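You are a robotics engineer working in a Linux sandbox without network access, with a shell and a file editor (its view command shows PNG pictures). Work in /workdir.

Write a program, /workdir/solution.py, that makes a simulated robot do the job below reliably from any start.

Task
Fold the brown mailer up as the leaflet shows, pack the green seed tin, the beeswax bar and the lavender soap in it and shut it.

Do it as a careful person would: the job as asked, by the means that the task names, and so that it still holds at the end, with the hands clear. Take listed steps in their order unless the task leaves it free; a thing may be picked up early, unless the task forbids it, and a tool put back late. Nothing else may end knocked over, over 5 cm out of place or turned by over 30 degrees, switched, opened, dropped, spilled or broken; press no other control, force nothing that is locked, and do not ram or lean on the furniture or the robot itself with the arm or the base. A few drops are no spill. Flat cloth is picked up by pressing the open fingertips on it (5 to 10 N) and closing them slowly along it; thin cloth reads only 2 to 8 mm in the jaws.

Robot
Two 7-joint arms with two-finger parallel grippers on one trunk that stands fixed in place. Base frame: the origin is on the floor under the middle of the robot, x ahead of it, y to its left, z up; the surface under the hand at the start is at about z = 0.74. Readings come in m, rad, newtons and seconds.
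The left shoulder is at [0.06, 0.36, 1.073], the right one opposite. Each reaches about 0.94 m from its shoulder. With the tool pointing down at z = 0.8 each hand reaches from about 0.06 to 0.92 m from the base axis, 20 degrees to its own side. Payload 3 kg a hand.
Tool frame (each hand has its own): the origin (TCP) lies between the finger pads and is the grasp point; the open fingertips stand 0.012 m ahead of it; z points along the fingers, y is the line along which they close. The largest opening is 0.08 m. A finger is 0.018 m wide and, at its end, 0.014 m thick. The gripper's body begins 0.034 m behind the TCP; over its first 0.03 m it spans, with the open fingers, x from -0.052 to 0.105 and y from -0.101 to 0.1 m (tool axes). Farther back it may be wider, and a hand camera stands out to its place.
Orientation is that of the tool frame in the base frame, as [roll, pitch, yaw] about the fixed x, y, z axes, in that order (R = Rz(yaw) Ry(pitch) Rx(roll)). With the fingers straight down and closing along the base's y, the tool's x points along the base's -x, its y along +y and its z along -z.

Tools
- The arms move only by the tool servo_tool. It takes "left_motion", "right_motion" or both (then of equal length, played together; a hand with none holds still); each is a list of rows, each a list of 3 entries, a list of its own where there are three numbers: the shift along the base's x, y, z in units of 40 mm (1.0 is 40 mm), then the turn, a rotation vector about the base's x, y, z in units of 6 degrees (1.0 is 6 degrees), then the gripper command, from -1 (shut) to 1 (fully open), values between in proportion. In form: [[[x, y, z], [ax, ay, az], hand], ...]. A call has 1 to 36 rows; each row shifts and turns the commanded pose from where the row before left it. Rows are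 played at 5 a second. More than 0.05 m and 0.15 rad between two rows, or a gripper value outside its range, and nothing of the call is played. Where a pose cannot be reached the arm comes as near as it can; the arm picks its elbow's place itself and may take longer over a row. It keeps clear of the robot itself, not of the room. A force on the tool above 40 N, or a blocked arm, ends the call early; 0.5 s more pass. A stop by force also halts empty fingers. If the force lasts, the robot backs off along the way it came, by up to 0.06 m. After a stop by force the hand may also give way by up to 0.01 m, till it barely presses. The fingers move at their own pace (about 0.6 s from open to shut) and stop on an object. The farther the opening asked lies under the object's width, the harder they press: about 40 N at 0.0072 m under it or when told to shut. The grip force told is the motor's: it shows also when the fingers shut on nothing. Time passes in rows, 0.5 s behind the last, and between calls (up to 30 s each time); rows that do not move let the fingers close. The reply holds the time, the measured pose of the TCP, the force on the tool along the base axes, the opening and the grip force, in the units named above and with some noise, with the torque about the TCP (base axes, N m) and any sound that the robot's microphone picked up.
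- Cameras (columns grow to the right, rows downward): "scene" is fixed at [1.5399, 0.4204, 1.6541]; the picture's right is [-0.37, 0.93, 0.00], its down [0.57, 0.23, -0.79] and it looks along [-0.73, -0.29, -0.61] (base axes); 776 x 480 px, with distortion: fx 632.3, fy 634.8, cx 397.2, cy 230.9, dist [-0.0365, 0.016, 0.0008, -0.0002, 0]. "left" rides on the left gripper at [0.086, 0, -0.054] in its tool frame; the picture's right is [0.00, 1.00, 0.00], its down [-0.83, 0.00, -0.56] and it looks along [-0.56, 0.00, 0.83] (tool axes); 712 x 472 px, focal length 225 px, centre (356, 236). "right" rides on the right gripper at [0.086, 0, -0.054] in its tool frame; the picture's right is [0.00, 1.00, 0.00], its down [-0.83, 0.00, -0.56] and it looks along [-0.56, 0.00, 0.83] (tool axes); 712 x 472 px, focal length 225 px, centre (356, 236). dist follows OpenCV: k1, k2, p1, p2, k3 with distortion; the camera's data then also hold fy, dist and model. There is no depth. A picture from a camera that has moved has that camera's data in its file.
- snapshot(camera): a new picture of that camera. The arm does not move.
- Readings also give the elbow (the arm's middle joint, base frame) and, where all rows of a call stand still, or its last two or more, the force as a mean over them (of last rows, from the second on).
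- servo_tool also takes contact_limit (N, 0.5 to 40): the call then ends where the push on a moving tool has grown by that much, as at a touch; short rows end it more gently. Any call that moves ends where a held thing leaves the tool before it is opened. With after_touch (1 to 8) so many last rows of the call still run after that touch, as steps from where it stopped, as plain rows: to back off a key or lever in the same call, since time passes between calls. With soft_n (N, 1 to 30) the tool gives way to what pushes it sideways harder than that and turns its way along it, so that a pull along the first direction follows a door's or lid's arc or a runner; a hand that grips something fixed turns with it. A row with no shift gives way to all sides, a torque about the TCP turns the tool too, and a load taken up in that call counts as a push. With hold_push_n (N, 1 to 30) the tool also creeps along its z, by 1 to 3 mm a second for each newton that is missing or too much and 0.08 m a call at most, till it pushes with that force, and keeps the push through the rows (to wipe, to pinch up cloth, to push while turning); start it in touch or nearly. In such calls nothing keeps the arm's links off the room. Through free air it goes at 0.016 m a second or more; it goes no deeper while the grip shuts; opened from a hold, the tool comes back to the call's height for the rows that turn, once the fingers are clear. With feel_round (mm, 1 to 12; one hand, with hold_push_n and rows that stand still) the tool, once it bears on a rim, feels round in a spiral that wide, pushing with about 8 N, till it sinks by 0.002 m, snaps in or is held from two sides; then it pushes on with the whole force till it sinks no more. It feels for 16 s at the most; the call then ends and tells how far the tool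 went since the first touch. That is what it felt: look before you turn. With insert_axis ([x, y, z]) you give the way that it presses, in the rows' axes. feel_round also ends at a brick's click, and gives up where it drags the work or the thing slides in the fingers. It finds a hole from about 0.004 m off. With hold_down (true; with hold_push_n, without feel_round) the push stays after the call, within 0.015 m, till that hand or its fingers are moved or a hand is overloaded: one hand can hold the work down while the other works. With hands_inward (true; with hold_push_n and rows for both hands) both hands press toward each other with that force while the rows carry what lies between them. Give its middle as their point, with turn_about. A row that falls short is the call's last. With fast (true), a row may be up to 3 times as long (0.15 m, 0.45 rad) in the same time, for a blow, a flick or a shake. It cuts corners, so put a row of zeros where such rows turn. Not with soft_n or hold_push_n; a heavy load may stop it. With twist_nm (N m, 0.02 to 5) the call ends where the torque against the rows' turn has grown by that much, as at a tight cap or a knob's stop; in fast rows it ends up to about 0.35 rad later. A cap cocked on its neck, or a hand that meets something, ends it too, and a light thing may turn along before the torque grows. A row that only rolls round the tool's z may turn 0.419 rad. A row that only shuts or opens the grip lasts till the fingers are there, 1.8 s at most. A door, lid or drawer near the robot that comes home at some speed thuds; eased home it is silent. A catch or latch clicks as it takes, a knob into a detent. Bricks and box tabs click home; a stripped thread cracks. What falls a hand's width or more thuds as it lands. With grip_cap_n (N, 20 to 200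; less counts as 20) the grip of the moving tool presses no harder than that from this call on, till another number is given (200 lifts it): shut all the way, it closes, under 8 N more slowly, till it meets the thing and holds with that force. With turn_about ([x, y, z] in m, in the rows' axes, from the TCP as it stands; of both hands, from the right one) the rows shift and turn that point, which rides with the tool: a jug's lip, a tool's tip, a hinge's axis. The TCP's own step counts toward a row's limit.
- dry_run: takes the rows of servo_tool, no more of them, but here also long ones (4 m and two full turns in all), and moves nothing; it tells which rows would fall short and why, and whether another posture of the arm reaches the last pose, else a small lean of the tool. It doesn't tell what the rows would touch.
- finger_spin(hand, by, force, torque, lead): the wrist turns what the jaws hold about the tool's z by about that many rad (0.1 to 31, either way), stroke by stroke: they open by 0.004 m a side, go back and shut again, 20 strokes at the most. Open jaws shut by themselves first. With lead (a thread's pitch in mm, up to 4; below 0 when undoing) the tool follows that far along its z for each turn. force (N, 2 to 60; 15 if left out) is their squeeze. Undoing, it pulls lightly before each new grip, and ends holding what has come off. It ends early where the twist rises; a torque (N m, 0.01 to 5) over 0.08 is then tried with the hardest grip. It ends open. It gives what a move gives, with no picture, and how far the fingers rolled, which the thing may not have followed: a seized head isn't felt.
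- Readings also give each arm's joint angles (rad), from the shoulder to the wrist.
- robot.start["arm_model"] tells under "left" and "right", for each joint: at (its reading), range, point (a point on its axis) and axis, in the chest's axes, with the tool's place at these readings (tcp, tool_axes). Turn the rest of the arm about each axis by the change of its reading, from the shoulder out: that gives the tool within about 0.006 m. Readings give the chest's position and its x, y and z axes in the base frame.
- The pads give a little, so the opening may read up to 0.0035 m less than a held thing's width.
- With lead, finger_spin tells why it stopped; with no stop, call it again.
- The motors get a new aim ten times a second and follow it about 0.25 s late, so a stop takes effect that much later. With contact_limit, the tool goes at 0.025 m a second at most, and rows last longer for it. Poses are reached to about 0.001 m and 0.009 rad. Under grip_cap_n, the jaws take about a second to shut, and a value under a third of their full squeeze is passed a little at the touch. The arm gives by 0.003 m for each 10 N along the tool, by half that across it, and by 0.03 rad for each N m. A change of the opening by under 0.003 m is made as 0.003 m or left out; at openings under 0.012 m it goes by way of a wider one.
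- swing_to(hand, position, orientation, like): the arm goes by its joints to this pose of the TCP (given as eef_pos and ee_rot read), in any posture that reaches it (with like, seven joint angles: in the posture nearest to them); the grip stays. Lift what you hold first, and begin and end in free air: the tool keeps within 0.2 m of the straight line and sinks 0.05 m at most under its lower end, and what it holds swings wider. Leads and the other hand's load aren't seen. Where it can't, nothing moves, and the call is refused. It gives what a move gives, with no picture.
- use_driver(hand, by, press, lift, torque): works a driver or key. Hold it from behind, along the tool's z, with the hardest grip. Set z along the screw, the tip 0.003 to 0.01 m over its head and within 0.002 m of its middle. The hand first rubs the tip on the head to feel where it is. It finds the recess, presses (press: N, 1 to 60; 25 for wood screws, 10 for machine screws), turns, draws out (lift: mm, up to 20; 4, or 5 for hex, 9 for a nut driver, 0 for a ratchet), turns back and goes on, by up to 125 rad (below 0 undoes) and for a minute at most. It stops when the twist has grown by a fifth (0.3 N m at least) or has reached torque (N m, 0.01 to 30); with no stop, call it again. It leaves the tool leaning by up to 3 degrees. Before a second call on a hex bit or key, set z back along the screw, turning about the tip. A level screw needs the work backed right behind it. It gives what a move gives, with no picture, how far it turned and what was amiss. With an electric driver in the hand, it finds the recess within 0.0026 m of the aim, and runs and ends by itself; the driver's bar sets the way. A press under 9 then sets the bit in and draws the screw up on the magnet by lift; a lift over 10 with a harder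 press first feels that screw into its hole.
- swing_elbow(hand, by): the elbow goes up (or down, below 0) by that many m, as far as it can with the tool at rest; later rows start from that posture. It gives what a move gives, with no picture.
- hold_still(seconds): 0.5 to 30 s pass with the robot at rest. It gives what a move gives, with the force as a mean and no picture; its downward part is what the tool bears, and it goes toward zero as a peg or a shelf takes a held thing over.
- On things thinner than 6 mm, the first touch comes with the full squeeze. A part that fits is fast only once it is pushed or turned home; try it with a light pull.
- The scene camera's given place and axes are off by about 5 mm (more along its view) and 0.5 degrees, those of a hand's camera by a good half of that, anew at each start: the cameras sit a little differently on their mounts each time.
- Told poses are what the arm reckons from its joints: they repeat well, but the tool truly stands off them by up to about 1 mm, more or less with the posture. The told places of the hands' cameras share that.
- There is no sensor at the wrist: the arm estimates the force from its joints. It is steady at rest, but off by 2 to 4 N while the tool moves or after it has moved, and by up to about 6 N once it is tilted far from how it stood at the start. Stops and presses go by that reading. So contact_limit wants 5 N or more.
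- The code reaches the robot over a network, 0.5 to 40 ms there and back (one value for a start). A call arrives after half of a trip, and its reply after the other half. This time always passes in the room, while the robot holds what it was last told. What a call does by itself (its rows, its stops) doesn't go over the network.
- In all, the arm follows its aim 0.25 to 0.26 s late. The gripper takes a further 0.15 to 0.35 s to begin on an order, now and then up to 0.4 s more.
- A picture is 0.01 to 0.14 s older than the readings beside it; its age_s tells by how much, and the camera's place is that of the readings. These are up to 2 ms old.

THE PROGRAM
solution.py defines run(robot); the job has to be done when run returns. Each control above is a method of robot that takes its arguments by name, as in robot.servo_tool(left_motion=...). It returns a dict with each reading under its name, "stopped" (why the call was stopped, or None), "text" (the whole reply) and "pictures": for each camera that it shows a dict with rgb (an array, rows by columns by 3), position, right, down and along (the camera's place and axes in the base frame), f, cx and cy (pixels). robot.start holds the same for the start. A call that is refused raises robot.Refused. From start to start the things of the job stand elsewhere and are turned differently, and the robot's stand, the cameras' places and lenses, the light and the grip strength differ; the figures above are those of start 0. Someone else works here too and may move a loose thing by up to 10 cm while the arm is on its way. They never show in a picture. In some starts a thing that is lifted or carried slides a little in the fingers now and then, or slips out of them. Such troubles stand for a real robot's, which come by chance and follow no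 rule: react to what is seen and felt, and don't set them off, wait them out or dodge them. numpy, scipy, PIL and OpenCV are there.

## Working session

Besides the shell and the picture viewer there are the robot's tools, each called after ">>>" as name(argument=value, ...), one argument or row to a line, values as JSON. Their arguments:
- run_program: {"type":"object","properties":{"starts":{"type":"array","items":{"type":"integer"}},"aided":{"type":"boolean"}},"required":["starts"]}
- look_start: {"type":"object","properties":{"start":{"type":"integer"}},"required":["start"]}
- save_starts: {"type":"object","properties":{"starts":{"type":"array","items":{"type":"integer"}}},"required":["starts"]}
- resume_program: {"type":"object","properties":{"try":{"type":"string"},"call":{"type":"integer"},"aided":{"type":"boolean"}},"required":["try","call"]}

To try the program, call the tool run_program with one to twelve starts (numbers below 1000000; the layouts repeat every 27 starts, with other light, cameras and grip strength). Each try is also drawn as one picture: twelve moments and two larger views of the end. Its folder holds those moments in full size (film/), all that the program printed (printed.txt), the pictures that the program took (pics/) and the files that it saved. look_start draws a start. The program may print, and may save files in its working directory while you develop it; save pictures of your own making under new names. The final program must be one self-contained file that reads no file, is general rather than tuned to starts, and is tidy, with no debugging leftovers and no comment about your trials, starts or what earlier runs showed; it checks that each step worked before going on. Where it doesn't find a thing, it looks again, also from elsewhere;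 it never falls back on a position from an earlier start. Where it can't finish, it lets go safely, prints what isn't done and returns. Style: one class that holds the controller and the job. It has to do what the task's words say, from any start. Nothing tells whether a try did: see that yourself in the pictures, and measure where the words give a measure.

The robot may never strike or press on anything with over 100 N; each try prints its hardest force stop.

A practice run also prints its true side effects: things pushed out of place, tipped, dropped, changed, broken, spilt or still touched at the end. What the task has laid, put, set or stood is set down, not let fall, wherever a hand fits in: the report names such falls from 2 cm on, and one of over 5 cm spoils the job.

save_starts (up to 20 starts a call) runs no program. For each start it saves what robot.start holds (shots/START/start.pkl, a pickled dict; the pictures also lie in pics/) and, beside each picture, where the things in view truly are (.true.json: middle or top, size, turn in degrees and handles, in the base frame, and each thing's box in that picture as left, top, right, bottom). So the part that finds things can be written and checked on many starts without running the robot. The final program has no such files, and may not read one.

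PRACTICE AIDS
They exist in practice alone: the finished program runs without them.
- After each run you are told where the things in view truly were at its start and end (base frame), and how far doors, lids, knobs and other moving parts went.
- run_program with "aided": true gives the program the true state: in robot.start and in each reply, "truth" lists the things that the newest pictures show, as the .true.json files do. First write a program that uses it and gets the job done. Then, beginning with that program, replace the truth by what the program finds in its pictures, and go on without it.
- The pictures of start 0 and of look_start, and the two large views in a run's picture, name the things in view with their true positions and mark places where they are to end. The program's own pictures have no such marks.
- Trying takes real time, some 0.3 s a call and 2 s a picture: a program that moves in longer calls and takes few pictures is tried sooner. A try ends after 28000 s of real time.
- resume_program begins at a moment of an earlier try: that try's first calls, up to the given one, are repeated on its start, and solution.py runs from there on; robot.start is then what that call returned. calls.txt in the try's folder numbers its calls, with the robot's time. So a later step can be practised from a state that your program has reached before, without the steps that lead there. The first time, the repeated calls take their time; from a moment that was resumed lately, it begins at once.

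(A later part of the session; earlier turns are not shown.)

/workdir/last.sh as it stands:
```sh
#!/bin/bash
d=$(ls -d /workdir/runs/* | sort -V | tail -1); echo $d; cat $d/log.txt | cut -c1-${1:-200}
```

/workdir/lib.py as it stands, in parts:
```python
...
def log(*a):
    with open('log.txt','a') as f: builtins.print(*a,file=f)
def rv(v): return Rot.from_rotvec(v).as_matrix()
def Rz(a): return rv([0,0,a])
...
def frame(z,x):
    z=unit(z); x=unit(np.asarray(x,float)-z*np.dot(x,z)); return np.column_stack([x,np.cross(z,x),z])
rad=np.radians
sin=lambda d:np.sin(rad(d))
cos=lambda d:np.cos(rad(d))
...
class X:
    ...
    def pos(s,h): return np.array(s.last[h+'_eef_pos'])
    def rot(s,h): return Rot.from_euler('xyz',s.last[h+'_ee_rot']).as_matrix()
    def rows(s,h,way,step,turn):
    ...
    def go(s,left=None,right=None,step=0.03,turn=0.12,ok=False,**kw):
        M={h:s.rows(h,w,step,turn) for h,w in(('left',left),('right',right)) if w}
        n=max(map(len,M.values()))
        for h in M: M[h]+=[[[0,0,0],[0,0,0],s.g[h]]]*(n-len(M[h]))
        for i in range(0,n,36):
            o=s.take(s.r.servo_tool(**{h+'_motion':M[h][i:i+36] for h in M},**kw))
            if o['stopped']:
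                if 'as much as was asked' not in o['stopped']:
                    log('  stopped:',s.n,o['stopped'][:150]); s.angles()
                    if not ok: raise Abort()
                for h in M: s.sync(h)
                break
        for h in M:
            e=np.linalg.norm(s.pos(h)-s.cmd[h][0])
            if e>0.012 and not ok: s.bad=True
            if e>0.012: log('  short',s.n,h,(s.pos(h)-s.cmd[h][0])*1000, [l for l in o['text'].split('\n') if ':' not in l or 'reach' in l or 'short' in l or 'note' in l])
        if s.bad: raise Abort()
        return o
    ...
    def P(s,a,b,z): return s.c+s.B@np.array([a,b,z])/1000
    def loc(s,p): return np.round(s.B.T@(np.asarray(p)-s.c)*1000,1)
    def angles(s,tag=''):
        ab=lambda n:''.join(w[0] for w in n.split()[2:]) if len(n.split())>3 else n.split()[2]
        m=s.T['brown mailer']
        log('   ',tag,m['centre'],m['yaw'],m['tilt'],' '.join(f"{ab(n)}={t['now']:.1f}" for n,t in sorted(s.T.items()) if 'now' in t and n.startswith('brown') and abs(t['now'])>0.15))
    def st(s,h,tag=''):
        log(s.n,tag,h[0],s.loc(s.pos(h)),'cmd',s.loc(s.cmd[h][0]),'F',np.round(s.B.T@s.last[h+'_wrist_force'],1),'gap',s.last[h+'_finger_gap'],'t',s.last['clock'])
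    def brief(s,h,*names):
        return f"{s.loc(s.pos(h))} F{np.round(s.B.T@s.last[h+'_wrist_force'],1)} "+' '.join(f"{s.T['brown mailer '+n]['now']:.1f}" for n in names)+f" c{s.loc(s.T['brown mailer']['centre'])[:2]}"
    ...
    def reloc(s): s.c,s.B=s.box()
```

View /workdir/shots/0/pics/000_right.png

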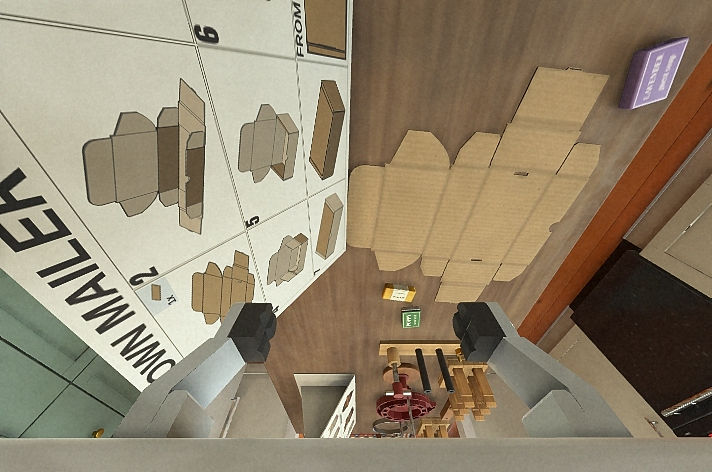

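View /workdir/shots/0/pics/000_left.png

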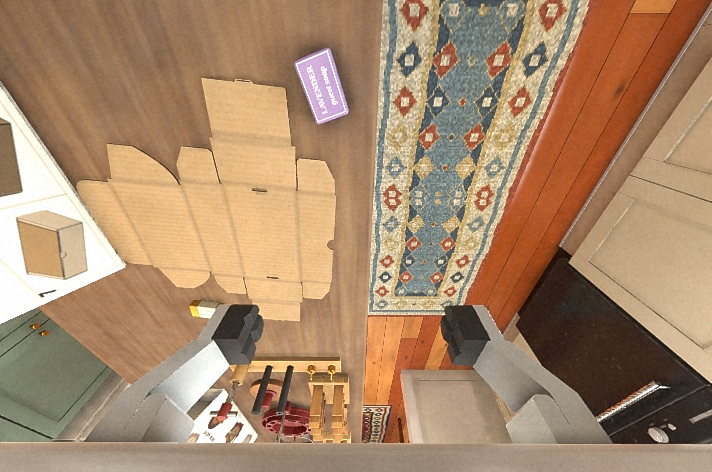

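```bash
cd /workdir && ls runs/019_start14 runs/019_start14/film runs/003_start0/pics; tail -5 runs/019_start14/calls.txt | cut -c1-600; cat runs/019_start14/printed.txt | tail
```

```text
runs/003_start0/pics:
000_left.json
000_left.png
000_right.json
000_right.png
000_scene.json
000_scene.png
003_left.json
003_left.png

runs/019_start14:
calls.txt
film
film.png
joints.txt
log.txt
pics
printed.txt
solution.py

runs/019_start14/film:
00_0s.png
01_7s.png
02_12s.png
03_18s.png
04_23s.png
05_29s.png
06_34s.png
07_39s.png
08_45s.png
09_55s.png
10_63s.png
11_64s.png
35 55.3 s servo_tool
36 56.7 s servo_tool
37 59.4 s servo_tool
38 62.6 s servo_tool
39 64.0 s servo_tool
```

```bash
cd /workdir && cat > solution.py <<'EOF'
import sys,os
sys.path.insert(0,'/workdir')
from lib import *
def wrap(a): return (a+180)%360-180
@guarded
def run(robot):
    x=X(robot)
    D=frame([0,0,-1],[-1,0,0])
    x.go(right=[([0.45,-0.17,1.08],D,-1)],left=[([0.5,0.13,0.95],D,-1)])
    def stroke(Mt,psi):
        x.reloc(); M=x.P(0,37,0); yaw=x.T['brown mailer']['yaw']; d=np.clip(wrap(psi-yaw),-70,70)
        def pts(t,z):
            u=Rz(rad(d*(t-.5)))@[0,0.12,0]; m=M+(np.array([*Mt,0.74])-M)*t+[0,0,z]
            return m+u,m-u
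        l,r=pts(0,0.06); x.go(left=[(l,D)],right=[(r,D)])
        l,r=pts(0,0.02); x.go(left=[(l,D)],right=[(r,D)],step=0.015)
        l,r=pts(0,0.013); x.go(left=[(l,D)]*2,right=[(r,D)]*2,step=0.003); x.st('left');x.st('right')
        n=int(max(abs(d)/3,np.linalg.norm(M[:2]-Mt)/0.006))+1
        W=[pts(t,0.013) for t in np.linspace(0,1,n+1)[1:]]
        x.go(left=[(w[0],D) for w in W],right=[(w[1],D) for w in W]); x.st('left');x.st('right')
        l,r=pts(1,0.06); x.go(left=[(l,D)],right=[(r,D)])
        x.reloc(); log('stroke',d,'got',wrap(x.T['brown mailer']['yaw']-yaw),M,Mt,x.P(0,37,0)); x.angles()
    stroke([0.62,-0.05],172)
    for i in range(3):
        stroke([0.62,-0.04],-90)
        if abs(wrap(x.T['brown mailer']['yaw']+90))<4: break
    stroke([0.56,-0.02],-90)
    x.go(right=[([0.45,-0.13,0.92],D)],left=[([0.45,0.13,0.92],D)])
EOF
```

```text
(no output)
```

>>> run_program(
  starts=[14],
  aided=true,
)

```text
start 14: the program ran to its end; ended at 21 s after 12 calls; force stops 1, the hardest at 52 N; side effects: none; picture: runs/020_start14/film.png
truly, at the start (base frame, m): brown mailer middle [0.621, -0.043, 0.742], turned 172.0 degrees; green seed tin middle [0.871, 0.072, 0.748], turned 52.0 degrees; brown mailer inside top [0.621, -0.047, 0.743], turned 172.0 degrees; beeswax bar middle [0.893, -0.077, 0.748], turned 81.0 degrees; lavender soap middle [0.347, -0.061, 0.749], turned -107.0 degrees; mailer leaflet middle [0.632, -0.403, 0.873], turned 174.0 degrees; brown mailer front wall middle [0.633, 0.037, 0.742], turned to 0.0 degrees (shut 90.0, open 0.0); brown mailer right front ear middle [0.522, 0.052, 0.742], turned to -0.0 degrees (shut 90.0, open 0.0); brown mailer tuck flap middle [0.587, -0.275, 0.742],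 turned to -0.0 degrees (shut 90.0, open 0.0); brown mailer right lid wing middle [0.496, -0.186, 0.742], turned to 0.0 degrees (shut 90.0, open 0.0); brown mailer left front ear middle [0.744, 0.019, 0.742], turned to -0.0 degrees (shut 90.0, open 0.0); brown mailer lid middle [0.598, -0.201, 0.742], turned to 0.0 degrees (shut 90.0, open 0.0); brown mailer right back ear middle [0.499, -0.105, 0.741], turned to 0.0 degrees (shut 90.0, open 0.0); brown mailer back wall middle [0.61, -0.123, 0.741], turned to 0.0 degrees (shut 90.0, open 0.0); brown mailer left lid wing middle [0.7, -0.216, 0.742], turned to 0.0 degrees (shut 90.0, open 0.0); brown mailer right outer wall middle [0.5, -0.025, 0.742], turned to -0.0 degrees (shut 90.0, open 0.0)
truly, at the end (base frame, m): brown mailer middle [0.643, 0.001, 0.742], turned -163.0 degrees; green seed tin middle [0.881, 0.081, 0.748], turned 39.0 degrees; brown mailer inside top [0.645, -0.003, 0.743], turned -163.0 degrees; beeswax bar middle [0.893, -0.077, 0.748], turned 81.0 degrees; brown mailer front wall middle [0.62, 0.077, 0.742], turned to -0.0 degrees (shut 90.0, open 0.0); brown mailer lid middle [0.691, -0.152, 0.741], turned to 0.0 degrees (shut 90.0, open 0.0); brown mailer right lid wing middle [0.593, -0.183, 0.742], turned to 0.1 degrees (shut 90.0, open 0.0); brown mailer back wall middle [0.668, -0.076, 0.742], turned to -0.0 degrees (shut 90.0, open 0.0); brown mailer right back ear middle [0.56, -0.108, 0.742], turned to 0.1 degrees (shut 90.0, open 0.0); brown mailer right front ear middle [0.513, 0.043, 0.742], turned to 0.0 degrees (shut 90.0, open 0.0); brown mailer tuck flap middle [0.713, -0.223, 0.742], turned to 0.0 degrees (shut 90.0, open 0.0); brown mailer right outer wall middle [0.527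, -0.036, 0.742], turned to 0.0 degrees (shut 90.0, open 0.0); brown mailer left front ear middle [0.727, 0.11, 0.742], turned to 0.0 degrees (shut 90.0, open 0.0); brown mailer left lid wing middle [0.789, -0.121, 0.742], turned to 0.1 degrees (shut 90.0, open 0.0); brown mailer left outer wall middle [0.76, 0.037, 0.742], turned to 0.0 degrees (shut 90.0, open 0.0); brown mailer left back ear middle [0.774, -0.041, 0.742], turned to 0.0 degrees (shut 90.0, open 0.0)
truly, parts that move: brown mailer front wall turns from 90 (shut) to 0 (open) degrees: 0 at the start, 0 to 0 on the way, -0 at the end; brown mailer right front ear turns from 90 (shut) to 0 (open) degrees: -0 at the start, -0 to -0 on the way, 0 at the end; brown mailer tuck flap turns from 90 (shut) to 0 (open) degrees: -0 at the start, -0 to -0 on the way, 0 at the end; brown mailer right lid wing turns from 90 (shut) to 0 (open) degrees: 0 at the start, 0 to 0.1 on the way, 0.1 at the end; brown mailer left front ear turns from 90 (shut) to 0 (open) degrees: -0 at the start, -0 to -0 on the way, 0 at the end; brown mailer lid turns from 90 (shut) to 0 (open) degrees: 0 at the start, 0 to 0 on the way, 0 at the end; brown mailer right back ear turns from 90 (shut) to 0 (open) degrees: 0 at the start, 0 to 0.1 on the way, 0.1 at the end; brown mailer back wall turns from 90 (shut) to 0 (open) degrees: 0 at the start, 0 to 0 on the way, -0 at the end
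```

```bash
cd /workdir && ./last.sh
```

```text
/workdir/runs/020_start14
4  l [ 16.3 -82.4  14.8] cmd [ 16.7 -81.8  13. ] F [2.6 0.3 3.1] gap 0.0 t 7.2
4  r [-17.1 156.   14.9] cmd [-16.7 155.8  13. ] F [ 1.8 -0.   6.4] gap 0.0 t 7.2
5  l [  16.8 -112.3   14.8] cmd [  16.7 -111.8   13. ] F [1.  0.3 5.1] gap 0.0 t 8.7
5  r [-17.4 126.8  14.9] cmd [-16.7 125.9  13. ] F [2.5 3.4 3.4] gap 0.0 t 8.7
stroke 0.0 got 0.0 [ 0.6159 -0.0796  0.74  ] [0.62, -0.05] [ 0.6209 -0.0536  0.74  ]
     [0.626, -0.017, 0.742] 172.0 0 
9  l [-54.8 -70.3  14.9] cmd [-54.5 -69.9  13. ] F [-0.   0.3  3.1] gap 0.0 t 13.4
9  r [ 54.2 143.9  14.9] cmd [ 54.5 143.9  13. ] F [ 2.1 -0.3  4.6] gap 0.0 t 13.4
10  l [ 84.8 -64.5  15.1] cmd [ 84.6 -64.2  13. ] F [-2.1 -0.8  3.2] gap 0.0 t 18.7
10  r [-79.5 111.7  15. ] cmd [-79.1 111.4  13. ] F [3.5 1.4 6.7] gap 0.0 t 18.7
stroke 70.0 got 25.0 [ 0.6209 -0.0536  0.74  ] [0.62, -0.04] [ 0.6538 -0.0344  0.74  ]
     [0.643, 0.001, 0.742] -163.0 0 
  stopped: 12 stopped in row 4 (right hand): the force on the tool passed its limit at 52 N (the readings are from after the stop) (hand on the other arm); the comm
     [0.643, 0.001, 0.742] -163.0 0 
ABORT
```

```bash
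cd /workdir && sed -i "s/o\['stopped'\]\[:150\]/o['stopped'][:190].replace('(the readings are from after the stop)','')/" lib.py && cat > solution.py <<'EOF'
import sys,os
sys.path.insert(0,'/workdir')
from lib import *
@guarded
def run(robot):
    x=X(robot); P=x.P; B=x.B
    x.go(right=[([0.33,-0.25,1.12],x.rot('right'))])
    RH=B@frame([0,0,-1],[0,-1,0])
    x.go(left=[(P(-20,0,100),RH,-1),(P(-20,0,22),RH)])
    x.go(left=[x.cmd['left']]*4,hold_push_n=25,hold_down=True); x.st('left','hold'); x.reloc(); B=x.B
    n='brown mailer right outer wall'
    def lean(R,t): return rv(B@[0,rad(t),0])@R
    side=B@frame([0,0,-1],[1,0,0]); pad=B@frame([0,0,-1],[0,1,0])
    x.go(right=[([0.36,-0.05,1.0],pad)])
    for tag,R,g,off,yy in(('pad',lean(pad,3),1,-40,28),('back',pad,-1,14,28),('back-in',lean(pad,-8),-1,14,28)):
        e=214.6+off
        x.go(right=[(P(e+8,yy,80),R,g),(P(e+8,yy,22),R,g)])
        x.go(right=[(P(e+8,yy,5),R)],contact_limit=5,step=0.002); z0=x.loc(x.pos('right'))[2]; log(tag,'z0',z0)
        for dz in(0.3,1.0,1.7,2.4):
            x.go(right=[(P(e+5,yy,z0+dz+4),R),(P(e+5,yy,z0+dz),R)])
            x.go(right=[(P(e-9,yy,z0+dz),R)],contact_limit=5,step=0.001); log(dz,x.brief('right'))
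        for push in(2,3.5):
            x.go(right=[(P(e+5,yy,z0+8),R),(P(e+5,yy,z0),R)])
            x.go(right=[(P(e-9,yy,z0),R)],contact_limit=5,step=0.001); e0=x.loc(x.pos('right'))[0]
            x.go(right=[(P(e0-push,yy,z0),R)]*2); log('push',push,x.brief('right'))
            for a in(2,4,7,10):
                x.go(right=[(P(e0-push-121*(1-cos(a)),yy,z0+121*sin(a)),R)],step=0.003); log(a,x.brief('right','right outer wall','right wall top','right inner wall'))
                if x.T[n]['now']<.3: break
            x.go(right=[(P(e+10,yy,z0+22),R)]); x.angles('rel')
        x.go(right=[(P(e+10,yy,80),R)])
EOF
```

```text
(no output)
```

>>> run_program(
  starts=[18],
  aided=true,
)

```text
start 18: the program ran to its end; ended at 12 s after 5 calls; force stops 0; side effects: swap box is still touched; picture: runs/021_start18/film.png
truly, at the start (base frame, m): brown mailer middle [0.575, 0.044, 0.741], turned 178.0 degrees; green seed tin middle [0.854, 0.013, 0.748], turned 99.0 degrees; brown mailer inside top [0.574, 0.04, 0.743], turned 178.0 degrees; beeswax bar middle [0.755, -0.164, 0.748], turned 63.0 degrees; lavender soap middle [0.279, 0.073, 0.749], turned -74.0 degrees; mailer leaflet middle [0.555, -0.358, 0.873], turned 180.0 degrees; brown mailer tuck flap middle [0.565, -0.191, 0.741], turned to -0.0 degrees (shut 90.0, open 0.0); brown mailer left lid wing middle [0.671, -0.12, 0.741], turned to 0.0 degrees (shut 90.0, open 0.0); brown mailer lid middle [0.568, -0.116, 0.741], turned to -0.0 degrees (shut 90.0, open 0.0); brown mailer front wall middle [0.578, 0.124, 0.741], turned to 0.0 degrees (shut 90.0, open 0.0); brown mailer left back ear middle [0.684, -0.04, 0.741], turned to 0.0 degrees (shut 90.0, open 0.0); brown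 mailer back wall middle [0.571, -0.037, 0.741], turned to -0.0 degrees (shut 90.0, open 0.0); brown mailer right front ear middle [0.465, 0.127, 0.741], turned to -0.0 degrees (shut 90.0, open 0.0); brown mailer right lid wing middle [0.465, -0.112, 0.741], turned to 0.0 degrees (shut 90.0, open 0.0); brown mailer left front ear middle [0.69, 0.118, 0.741], turned to -0.0 degrees (shut 90.0, open 0.0); brown mailer right outer wall middle [0.452, 0.049, 0.741], turned to -0.0 degrees (shut 90.0, open 0.0)
truly, at the end (base frame, m): brown mailer middle [0.575, 0.043, 0.741], turned 178.0 degrees; green seed tin middle [0.854, 0.013, 0.748], turned 99.0 degrees; brown mailer inside top [0.575, 0.039, 0.743], turned 178.0 degrees; beeswax bar middle [0.755, -0.164, 0.748], turned 63.0 degrees; lavender soap middle [0.279, 0.073, 0.749], turned -74.0 degrees; brown mailer front wall middle [0.579, 0.123, 0.742], turned to 0.0 degrees (shut 90.0, open 0.0); brown mailer back wall middle [0.572, -0.038, 0.742], turned to 0.0 degrees (shut 90.0, open 0.0); brown mailer left outer wall middle [0.698, 0.038, 0.742], turned to 0.0 degrees (shut 90.0, open 0.0); brown mailer left front ear middle [0.691, 0.117, 0.742], turned to 0.0 degrees (shut 90.0, open 0.0); brown mailer left back ear middle [0.684, -0.041, 0.742], turned to 0.0 degrees (shut 90.0, open 0.0); brown mailer left wall top middle [0.73, 0.037, 0.742], turned to -0.0 degrees (shut 90.0, open 0.0); brown mailer right outer wall middle [0.453, 0.048, 0.742], turned to 0.0 degrees (shut 90.0, open 0.0); brown mailer right front ear middle [0.466, 0.127, 0.742], turned to 0.0 degrees (shut 90.0, open 0.0); brown mailer right back ear middle [0.46, -0.031, 0.742], turned to 0.0 degrees (shut 90.0, open 0.0); brown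 mailer lid middle [0.569, -0.116, 0.742], turned to -0.0 degrees (shut 90.0, open 0.0); brown mailer left inner wall middle [0.761, 0.035, 0.742], turned to -0.0 degrees (shut 90.0, open 0.0)
truly, parts that move: brown mailer tuck flap turns from 90 (shut) to 0 (open) degrees: -0 at the start, -0 to -0 on the way, -0 at the end; brown mailer left lid wing turns from 90 (shut) to 0 (open) degrees: 0 at the start, 0 to 0 on the way, 0 at the end; brown mailer lid turns from 90 (shut) to 0 (open) degrees: -0 at the start, -0 to -0 on the way, -0 at the end; brown mailer front wall turns from 90 (shut) to 0 (open) degrees: 0 at the start, 0 to 0 on the way, 0 at the end; brown mailer left back ear turns from 90 (shut) to 0 (open) degrees: 0 at the start, 0 to 0 on the way, 0 at the end; brown mailer back wall turns from 90 (shut) to 0 (open) degrees: -0 at the start, -0 to -0 on the way, 0 at the end; brown mailer right front ear turns from 90 (shut) to 0 (open) degrees: -0 at the start, -0 to -0 on the way, 0 at the end; brown mailer right lid wing turns from 90 (shut) to 0 (open) degrees: 0 at the start, 0 to 0 on the way, 0 at the end
```

```bash
cd /workdir && ./last.sh
```

```text
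/workdir/runs/021_start18
3 hold l [-20.2   0.7  15.5] cmd [-20.  -0.  22.] F [ 8.4 -5.9 24.7] gap 0.0 t 8.1
  short 5 right [-20.034  -43.8897 170.8   ] ['right hand out of reach, approached as far as the arm can: row 3 (row 3: the arm would meet the other arm; short by 0.01 m and 0.0 rad)']
ABORT
```

```bash
cd /workdir && cat runs/021_start18/joints.txt && ls runs/021_start18/film && cat runs/*/joints.txt | wc -l
```

```text
[[0.5454, 0.2081, 1.0638], [-3.141, 0.0, -3.142], [0.211, -0.108, 0.089, 2.215, 0.01, 1.035, 0.295], [0.6338, -0.2107, 1.0262], [3.141, 0.0, 3.14], [0.182, 0.176, 0.077, 1.96, -0.016, 1.004, 0.267]]
[[0.5453, 0.208, 1.0639], [-3.141, 0.0, -3.142], [0.211, -0.108, 0.091, 2.215, 0.01, 1.035, 0.295], [0.3298, -0.2498, 1.1194], [3.141, 0.002, 3.14], [0.251, -0.878, 0.108, 2.688, 0.086, 1.328, 0.302]]
[[0.5947, 0.0425, 0.7625], [3.14, 0.0, 1.538], [0.319, 0.726, 0.213, 1.897, -0.276, 0.546, -0.887], [0.3303, -0.2496, 1.1195], [3.141, 0.0, 3.14], [0.251, -0.876, 0.108, 2.686, 0.086, 1.33, 0.302]]
[[0.5952, 0.0426, 0.7555], [3.133, 0.002, 1.539], [0.323, 0.744, 0.206, 1.89, -0.283, 0.529, -0.881], [0.3298, -0.2496, 1.1197], [3.141, 0.0, 3.14], [0.251, -0.876, 0.108, 2.686, 0.086, 1.33, 0.302]]
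[[0.5952, 0.0426, 0.7555], [3.133, 0.002, 1.539], [0.323, 0.744, 0.208, 1.89, -0.283, 0.529, -0.881], [0.3592, -0.0497, 1.0003], [3.14, 0.0, -1.602], [0.686, -0.253, 0.115, 2.546, 0.042, 0.848, -0.768]]
[[0.5953, 0.0426, 0.7555], [3.133, 0.002, 1.539], [0.323, 0.744, 0.208, 1.89, -0.283, 0.529, -0.881], [0.3715, -0.0225, 0.9328], [-3.122, 0.002, -1.606], [0.681, -0.042, 0.147, 2.527, -0.01, 0.644, -0.7]]
00_0s.png
01_0s.png
02_7s.png
03_7s.png
04_7s.png
05_7s.png
06_12s.png
07_12s.png
08_12s.png
09_12s.png
10_12s.png
11_12s.png
68
```

View /workdir/runs/021_start18/film.png

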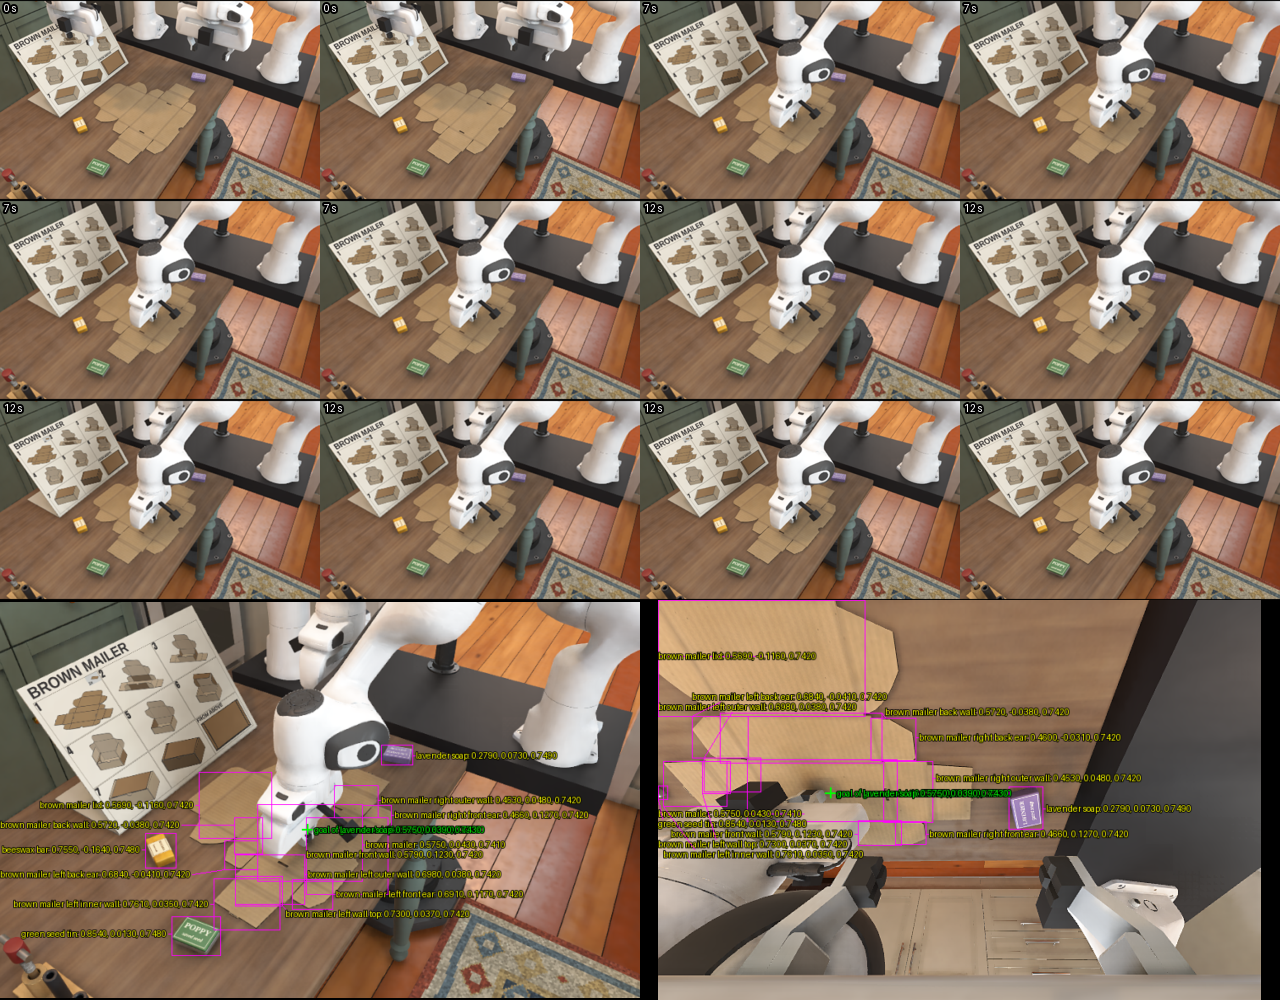

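```bash
cd /workdir && cat > arm.py <<'EOF'
"""dev model: Panda FK/IK, sphere clouds, card panels"""
import numpy as np
from scipy.spatial.transform import Rotation as Rot
DH=[(0,0,0),(0,0,-np.pi/2),(0,.316,np.pi/2),(.0825,0,np.pi/2),(-.0825,.384,-np.pi/2),(0,0,np.pi/2),(.088,0,np.pi/2)]
SG={'left':np.array([-1,1,-1,-1,-1,-1,-1.]),'right':np.array([1,1,1,-1,1,-1,1.])}
OF=np.array([0,0,0,0,0,np.pi,0.])
SH={'left':np.array([.06,.36,1.073]),'right':np.array([.06,-.36,1.073])}
LO=np.array([-2.862,-1.728,-2.862,.105,-2.862,-.576,-3.648]);HI=np.array([2.862,1.728,2.862,3.037,2.862,3.124,2.077])
HOME=np.array([.2,-.1,.1,2.3,0,.9,.3])
def fk(h,r):
    q=SG[h]*r+OF; T=np.eye(4); T[:3,3]=SH[h]; out=[]
    for (a,d,al),t in zip(DH,q):
        c,s,ca,sa=np.cos(t),np.sin(t),np.cos(al),np.sin(al)
        T=T@np.array([[c,-s,0,a],[s*ca,c*ca,-sa,-sa*d],[s*sa,c*sa,ca,ca*d],[0,0,0,1]]); out.append(T)
    out.append(T@np.array([[-1,0,0,0],[0,-1,0,0],[0,0,1,.207],[0,0,0,1.]])); return out
def ik(h,p,R,r=None,it=40,pull=.05):
    r=HOME.copy() if r is None else np.array(r,float)
    for i in range(it):
        F=fk(h,r); e=np.r_[p-F[7][:3,3],.2*Rot.from_matrix(R@F[7][:3,:3].T).as_rotvec()]
        if i>2 and np.linalg.norm(e)<2e-4: break
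        J=np.array([np.r_[np.cross(T[:3,2],F[7][:3,3]-T[:3,3]),.2*T[:3,2]]*s for T,s in zip(F,SG[h])]).T
        Ji=J.T@np.linalg.inv(J@J.T+1e-4*np.eye(6)); e*=min(1,.08/np.linalg.norm(e))
        r=np.clip(r+Ji@e+((np.eye(7)-Ji@J)@(HOME-r)*pull*[1,1,1,1,1,1,0] if i<3 else 0),LO,HI)
    F=fk(h,r); return r,np.linalg.norm(np.r_[p-F[7][:3,3],.2*Rot.from_matrix(R@F[7][:3,:3].T).as_rotvec()])
def cap(a,b,r,n): return [(*(np.array(a)+(np.array(b)-np.array(a))*t),r) for t in np.linspace(0,1,n)]
LINK={1:cap((0,0,-.06),(0,0,.06),.065,3),2:cap((0,0,-.22),(0,0,-.05),.062,4),3:cap((0,0,-.06),(0,0,.06),.062,3),
      4:cap((0,0,-.31),(0,0,-.21),.06,3)+cap((0,.07,-.2),(0,.085,-.05),.035,4)+[(0,.075,0,.052)],5:cap((0,0,-.03),(0,0,.015),.052,2),6:cap((0,0,-.04),(0,0,.07),.048,4)}
def hand(gap=0):
    o=[]
    for y in np.linspace(-.085,.085,9):
        for z in(-.05,-.07,-.09): 
            for x in(-.016,.016): o.append((x,y,z,.016))
    for y in(-.009,.009):
        for z in(-.048,-.072): o.append((-.044,y,z,.008))
    o+=[(.095,0,-.067,.021),(.06,0,-.085,.012),(.04,0,-.095,.012)]
    for s in(-1,1):
        for z,r in((.005,.008),(-.008,.0095),(-.022,.012)): o.append((0,s*(gap/2+r*.9),z,r))
    return o
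def cloud(h,r,gap=0):
    F=fk(h,r); o=[]
    for i,S in list(LINK.items())+[(7,hand(gap))]:
        S=np.array(S); o.append(np.c_[S[:,:3]@F[i][:3,:3].T+F[i][:3,3],S[:,3],np.full(len(S),i)])
    return np.vstack(o)
def clear(A,B):
    d=np.linalg.norm(A[:,None,:3]-B[None,:,:3],axis=2)-A[:,None,3]-B[None,:,3]
    i,j=np.unravel_index(d.argmin(),d.shape); return d[i,j],int(A[i,4]),int(B[j,4])
if __name__=='__main__':
    import json,glob
    np.set_printoptions(precision=3,suppress=True,linewidth=200)
    for f in sorted(glob.glob('runs/*/joints.txt')):
        r={}
        for n,l in enumerate(open(f)):
            v=json.loads(l); o=[]
            for h,(p,e,j) in(('left',v[:3]),('right',v[3:])):
                F=fk(h,np.array(j)); R=Rot.from_euler('xyz',e).as_matrix()
                r[h],err=ik(h,np.array(p),R,r.get(h,j))
                o+=[np.round(np.linalg.norm(F[7][:3,3]-p),4),np.round(Rot.from_matrix(R@F[7][:3,:3].T).magnitude(),3),np.round(np.abs(r[h]-j).max(),2)]
            if n%6==0 or 'start18' in f or n>38 or '020' in f: print(f[5:8],n,*o,clear(cloud('left',np.array(v[2])),cloud('right',np.array(v[5]))))
EOF
python3 arm.py
```

```text
018 0 0.0009 0.002 0.0 0.0012 0.002 0.0 (np.float64(0.22338958263729103), 7, 7)
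018 1 0.0008 0.002 0.0 0.0006 0.002 0.0 (np.float64(0.47163552502507694), 1, 1)
018 2 0.0008 0.001 0.02 0.0008 0.002 0.0 (np.float64(0.4085241117241462), 6, 7)
018 3 0.0012 0.002 0.01 0.0005 0.002 0.01 (np.float64(0.43412148279520457), 6, 7)
018 4 0.0007 0.002 0.0 0.0004 0.002 0.01 (np.float64(0.435234258355921), 6, 7)
018 5 0.0004 0.001 0.01 0.0006 0.002 0.02 (np.float64(0.4554264058645145), 3, 1)
018 6 0.0007 0.0 0.02 0.0005 0.002 0.02 (np.float64(0.44400050307431943), 3, 1)
018 7 0.0012 0.004 0.02 0.0005 0.002 0.02 (np.float64(0.44572510031047036), 6, 7)
018 8 0.0012 0.002 0.03 0.0008 0.002 0.02 (np.float64(0.41020422742382023), 5, 1)
019 0 0.0004 0.002 0.01 0.0007 0.002 0.01 (np.float64(0.34437273691153064), 7, 7)
019 6 0.0012 0.002 0.04 0.0002 0.002 0.05 (np.float64(0.3045276073657652), 4, 7)
019 12 0.0012 0.002 0.07 0.0003 0.002 0.06 (np.float64(0.28662452623486734), 4, 7)
019 18 0.0013 0.002 0.08 0.0004 0.002 0.07 (np.float64(0.28225428936591174), 4, 7)
019 24 0.001 0.002 0.06 0.0002 0.002 0.07 (np.float64(0.3113236719785378), 4, 7)
019 30 0.0008 0.002 0.08 0.0001 0.001 0.07 (np.float64(0.3435286703861224), 5, 7)
019 36 0.0006 0.003 4.23 0.0007 0.002 0.07 (np.float64(0.2984173898359133), 6, 7)
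019 39 0.001 0.001 4.23 0.0005 0.002 0.07 (np.float64(0.079066941477467), 5, 6)
020 0 0.0004 0.002 0.01 0.0007 0.002 0.01 (np.float64(0.34437273691153064), 7, 7)
020 1 0.0004 0.003 0.01 0.0 0.001 0.02 (np.float64(0.12749932124291025), 7, 7)
020 2 0.0008 0.001 0.0 0.0009 0.001 0.01 (np.float64(0.038149118176985075), 7, 7)
020 3 0.0013 0.002 0.01 0.0007 0.001 0.02 (np.float64(0.03668893927505697), 7, 7)
020 4 0.0006 0.002 0.03 0.0006 0.002 0.03 (np.float64(0.03896419055583239), 7, 7)
020 5 0.0003 0.002 0.04 0.0007 0.002 0.03 (np.float64(0.03955008063119096), 7, 7)
020 6 0.0003 0.002 0.04 0.0008 0.002 0.04 (np.float64(0.039102944583004395), 7, 7)
020 7 0.001 0.002 0.05 0.0005 0.002 0.04 (np.float64(0.07666468321859146), 7, 7)
020 8 0.0007 0.002 0.06 0.001 0.002 0.05 (np.float64(0.07706403508643705), 7, 7)
020 9 0.0007 0.0 0.06 0.0009 0.002 0.06 (np.float64(0.07719365121364409), 7, 7)
020 10 0.0005 0.002 0.07 0.0006 0.001 0.05 (np.float64(0.06706344386883065), 6, 4)
020 11 0.0008 0.003 0.07 0.0004 0.002 0.05 (np.float64(0.06614543931830599), 6, 4)
020 12 0.0003 0.002 0.06 0.0004 0.002 0.05 (np.float64(-0.0037572968583576734), 7, 7)
021 0 0.0009 0.002 0.0 0.0012 0.002 0.0 (np.float64(0.22338958263729103), 7, 7)
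021 1 0.0006 0.002 0.0 0.0006 0.001 0.0 (np.float64(0.3091651789434377), 7, 7)
021 2 0.0006 0.001 0.01 0.0003 0.001 0.0 (np.float64(0.275541632821994), 4, 7)
021 3 0.0013 0.002 0.03 0.0007 0.001 0.01 (np.float64(0.2761473503473012), 4, 7)
021 4 0.0012 0.002 0.04 0.0009 0.003 0.03 (np.float64(0.10218175759997657), 5, 7)
021 5 0.0012 0.002 0.06 0.0006 0.003 0.01 (np.float64(0.05049103346175181), 5, 7)
```

```bash
cd /workdir && cat > solution.py <<'EOF'
import sys,os
sys.path.insert(0,'/workdir')
from lib import *
import arm,re
@guarded
def run(robot):
    x=X(robot); P=x.P; B=x.B
    D=frame([0,0,-1],[-1,0,0])
    # controller's arm-arm margin
    rng=np.random.default_rng(0)
    for pl,Rl in(([0.5,0.05,0.86],D),([0.5,0.05,0.86],rv([rad(-22),0,0])@Rz(rad(-90))@D)):
        x.go(right=[([0.45,-0.35,0.95],D,-1)]); x.go(left=[(pl,Rl,-1)])
        A=arm.cloud('left',np.array(x.last['left_joint angles']))
        for k in range(9):
            R=rv([rad(rng.uniform(0,30)),rad(rng.uniform(-20,20)),0])@Rz(rad(rng.choice([0,90,90])))@D
            q=np.array(pl)+[rng.uniform(-.1,.1),0.05,rng.uniform(-0.02,0.1)]; q0=q+[0,-0.3,0]
            keep=x.cmd['right']; rows=x.rows('right',[(q0,R)],9,9)+x.rows('right',[(q,R)],0.01,9); x.cmd['right']=keep
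            t=robot.dry_run(right_motion=rows)['text']
            if k==0: log(t[:500])
            m=re.search(r'rows? (\d+)',t); n=int(m.group(1)) if m else len(rows)
            r=np.array(x.last['right_joint angles'])
            for f in np.linspace(0,1,6): r,_=arm.ik('right',keep[0]+(q0-keep[0])*f,rv(Rot.from_matrix(R@keep[1].T).as_rotvec()*f)@keep[1],r)
            r,_=arm.ik('right',q0+(q-q0)*(n-1)/(len(rows)-1),R,r)
            c=arm.clear(A,arm.cloud('right',r)); log(k,n,bool(m),round(c[0]*1000),c[1:])
    x.go(left=[([0.5,0.42,0.95],D)])
    x.go(right=[(P(20,-10,100),D,-1),(P(20,-10,22),D)])
    x.go(right=[x.cmd['right']]*4,hold_push_n=25,hold_down=True); x.st('right','hold'); x.reloc()
    B=x.B@Rz(np.pi); x.B=B
    n='brown mailer left outer wall'
    def lean(R,t): return rv(B@[0,rad(t),0])@R
    pad=B@frame([0,0,-1],[0,1,0])
    for tag,R,g,off,yy in(('pad',lean(pad,3),1,-40,28),('back',pad,-1,14,28)):
        e=214.6+off
        x.go(left=[(P(e+8,yy,80),R,g),(P(e+8,yy,22),R,g)])
        x.go(left=[(P(e+8,yy,5),R)],contact_limit=5,step=0.002); z0=x.loc(x.pos('left'))[2]; log(tag,'z0',z0)
        for dz in(0.3,1.0,1.7,2.4):
            x.go(left=[(P(e+5,yy,z0+dz+4),R),(P(e+5,yy,z0+dz),R)])
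            x.go(left=[(P(e-9,yy,z0+dz),R)],contact_limit=5,step=0.001,ok=True); log(dz,x.brief('left'))
        for push in(2,3.5):
            x.go(left=[(P(e+5,yy,z0+8),R),(P(e+5,yy,z0),R)])
            x.go(left=[(P(e-9,yy,z0),R)],contact_limit=5,step=0.001,ok=True); e0=x.loc(x.pos('left'))[0]
            x.go(left=[(P(e0-push,yy,z0),R)]*2); log('push',push,x.brief('left'))
            for a in(2,4,7,10):
                x.go(left=[(P(e0-push-121*(1-cos(a)),yy,z0+121*sin(a)),R)],step=0.003); log(a,x.brief('left','left outer wall','left wall top','left inner wall'))
                if x.T[n]['now']<.3: break
            x.go(left=[(P(e+10,yy,z0+22),R)]); x.angles('rel')
        x.go(left=[(P(e+10,yy,80),R)])
EOF
```

```text
(no output)
```

>>> run_program(
  starts=[4],
  aided=true,
)

```text
start 4: the program ran to its end; ended at 80 s after 70 calls; force stops 0; side effects: swap box is still touched; picture: runs/022_start4/film.png
truly, at the start (base frame, m): brown mailer middle [0.632, 0.202, 0.741], turned -95.0 degrees; green seed tin middle [0.825, 0.456, 0.748], turned -132.0 degrees; brown mailer inside top [0.636, 0.201, 0.743], turned -95.0 degrees; beeswax bar middle [0.713, 0.502, 0.748], turned 57.0 degrees; lavender soap middle [0.784, -0.059, 0.749], turned -104.0 degrees; brown mailer right inner wall middle [0.617, 0.016, 0.741], turned to -0.0 degrees (shut 90.0, open 0.0); brown mailer right front ear middle [0.544, 0.096, 0.741], turned to -0.0 degrees (shut 90.0, open 0.0); brown mailer right wall top middle [0.619, 0.047, 0.741], turned to -0.0 degrees (shut 90.0, open 0.0); brown mailer right outer wall middle [0.622, 0.079, 0.741], turned to -0.0 degrees (shut 90.0, open 0.0); brown mailer left front ear middle [0.562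, 0.32, 0.741], turned to -0.0 degrees (shut 90.0, open 0.0); brass wing nut middle [0.628, 0.585, 0.764], turned -90.0 degrees; brown mailer left inner wall middle [0.647, 0.387, 0.741], turned to -0.0 degrees (shut 90.0, open 0.0); oak stave middle [0.612, 0.667, 0.8], turned -180.0 degrees; brown mailer left wall top middle [0.644, 0.356, 0.741], turned to -0.0 degrees (shut 90.0, open 0.0); brown mailer left outer wall middle [0.642, 0.324, 0.741], turned to -0.0 degrees (shut 90.0, open 0.0); brass wing nut middle [0.68, 0.585, 0.764], turned -90.0 degrees
truly, at the end (base frame, m): brown mailer middle [0.635, 0.204, 0.741], turned -95.0 degrees; green seed tin middle [0.825, 0.456, 0.748], turned -132.0 degrees; brown mailer inside top [0.639, 0.204, 0.743], turned -95.0 degrees; beeswax bar middle [0.713, 0.502, 0.748], turned 57.0 degrees; lavender soap middle [0.784, -0.059, 0.749], turned -104.0 degrees; brown mailer front wall middle [0.555, 0.21, 0.742], turned to 0.0 degrees (shut 90.0, open 0.0); brown mailer back wall middle [0.715, 0.197, 0.741], turned to 0.0 degrees (shut 90.0, open 0.0); brown mailer left inner wall middle [0.65, 0.39, 0.742], turned to 0.6 degrees (shut 90.0, open 0.0); brown mailer right outer wall middle [0.625, 0.082, 0.742], turned to 0.0 degrees (shut 90.0, open 0.0); brown mailer right front ear middle [0.547, 0.098, 0.742], turned to 0.0 degrees (shut 90.0, open 0.0); brown mailer left wall top middle [0.647, 0.358, 0.742], turned to 0.4 degrees (shut 90.0, open 0.0); brown mailer right back ear middle [0.704, 0.085, 0.742], turned to 0.0 degrees (shut 90.0, open 0.0); brown mailer right wall top middle [0.622, 0.05, 0.742], turned to -0.0 degrees (shut 90.0, open 0.0); brown mailer left outer wall middle [0.645, 0.326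, 0.741], turned to -0.0 degrees (shut 90.0, open 0.0); brown mailer left front ear middle [0.565, 0.322, 0.742], turned to 0.0 degrees (shut 90.0, open 0.0); brass wing nut middle [0.628, 0.585, 0.764], turned -90.0 degrees
truly, parts that move: brown mailer right inner wall turns from 90 (shut) to 0 (open) degrees: -0 at the start, -0 to -0 on the way, -0 at the end; brown mailer right front ear turns from 90 (shut) to 0 (open) degrees: -0 at the start, -0 to -0 on the way, 0 at the end; brown mailer right wall top turns from 90 (shut) to 0 (open) degrees: -0 at the start, -0 to -0 on the way, -0 at the end; brown mailer right outer wall turns from 90 (shut) to 0 (open) degrees: -0 at the start, -0 to -0 on the way, 0 at the end; brown mailer left front ear turns from 90 (shut) to 0 (open) degrees: -0 at the start, -0 to -0 on the way, 0 at the end; brown mailer left inner wall turns from 90 (shut) to 0 (open) degrees: -0 at the start, -0 to 6.2 on the way, 0.6 at the end; brown mailer left wall top turns from 90 (shut) to 0 (open) degrees: -0 at the start, -0 to 6.6 on the way, 0.4 at the end; brown mailer left outer wall turns from 90 (shut) to 0 (open) degrees: -0 at the start, -0 to 3.4 on the way, -0 at the end
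```

```bash
cd /workdir && ./last.sh 520
```

```text
/workdir/runs/022_start4
right hand would fall short: row 15, 16, 17, 18, 19, 20, 21, 22, 23, 24, 25, 26, 27, 28, 29, 30, 31 (row 15: the arm would meet the other arm; short by 0.009 m and 0.0 rad; no clear posture reaches the last pose from here)
0 15 True 40 (6, 7)
1 19 True -25 (6, 7)
2 28 True -66 (6, 4)
3 18 True -19 (6, 7)
4 20 True -11 (7, 7)
5 14 True -9 (6, 7)
6 26 True -59 (6, 4)
7 19 True -26 (7, 7)
8 14 True -12 (7, 7)
right hand would fall short: row 26, 27, 28, 29, 30, 31 (row 26: the arm would meet the other arm; short by 0.01 m and 0.0 rad; no clear posture reaches the last pose from here; it does with the tool turned by [0.367, 0.367, 0.035] rad about the base axes)
0 26 True -22 (7, 7)
1 28 True -16 (7, 7)
2 30 True -29 (7, 7)
3 27 True -28 (7, 7)
4 25 True -27 (7, 7)
5 27 True -17 (7, 7)
6 24 True -17 (6, 7)
7 20 True -23 (6, 7)
8 27 True -29 (6, 7)
7 hold r [19.2 -9.5 16.3] cmd [ 20. -10.  22.] F [ 7.4 -5.6 23.6] gap 0.0 t 21.4
pad z0 15.3
0.3 [178.7  27.4  15.7] F[ 2.3 -0.1  1.6]  c[ 0.1 -1. ]
1.0 [179.1  28.   16.4] F[3.2 0.6 2.2]  c[ 0.1 -1. ]
1.7 [178.9  27.9  17.2] F[ 3.5 -0.2  0.7]  c[ 0.1 -1. ]
2.4 [179.1  28.3  17.2] F[2.1 2.5 0.2]  c[ 1.1 -0.9]
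push 2 [178.9  27.8  15.3] F[5.8 1.2 3.2]  c[ 1.1 -0.9]
2 [178.7  28.   18.5] F[ 5.8  0.8 -1.8] 0.0 -0.0 -0.0 c[ 1.1 -0.9]
    rel [0.634, 0.204, 0.741] -95.0 0 
push 3.5 [177.8  28.4  15.6] F[ 8.5 -1.2  1.9]  c[ 1.1 -0.9]
2 [177.8  28.7  18.5] F[ 6.6  1.  -2.4] 0.0 -0.0 -0.0 c[ 1.1 -0.9]
    rel [0.634, 0.204, 0.741] -95.0 0 
back z0 12.6
0.3 [227.7  27.6  13.2] F[ 2.7 -2.4  1.1]  c[ 1.2 -1.9]
1.0 [227.8  28.1  13.3] F[ 2.2 -0.6  0.7]  c[ 1.2 -1.9]
1.7 [227.8  28.3  14. ] F[ 3.1 -1.3  1.5]  c[ 1.2 -1.9]
2.4 [224.9  28.4  15.6] F[-0.7  0.   3.2]  c[ 1.2 -1.9]
push 2 [232.2  28.3  12.6] F[ 2.3 -0.4  3.3]  c[ 1.2 -1.9]
2 [231.   28.2  16.2] F[1.1 0.5 0.9] 0.0 -0.0 0.0 c[ 1.2 -1.9]
    rel [0.635, 0.204, 0.741] -95.0 0 
push 3.5 [227.7  28.1  12.5] F[ 9.1 -0.5  1.2]  c[ 1.2 -1.9]
2 [227.5  28.3  16.6] F[ 7.7 -1.5 -0.4] 1.4 0.6 0.4 c[ 1.2 -1.9]
4 [227.   28.4  20.6] F[ 8.5 -0.9  0. ] 1.8 2.2 1.9 c[ 1.2 -1.9]
7 [226.3  28.2  27. ] F[6.5 0.2 0.4] 2.1 5.0 4.7 c[ 1.2 -1.9]
10 [225.3  28.3  33. ] F[ 5.  -0.6 -0.4] 3.4 6.6 6.2 c[ 1.2 -1.9]
    rel [0.635, 0.204, 0.741] -95.0 0 liw=0.6 lwt=0.4
```

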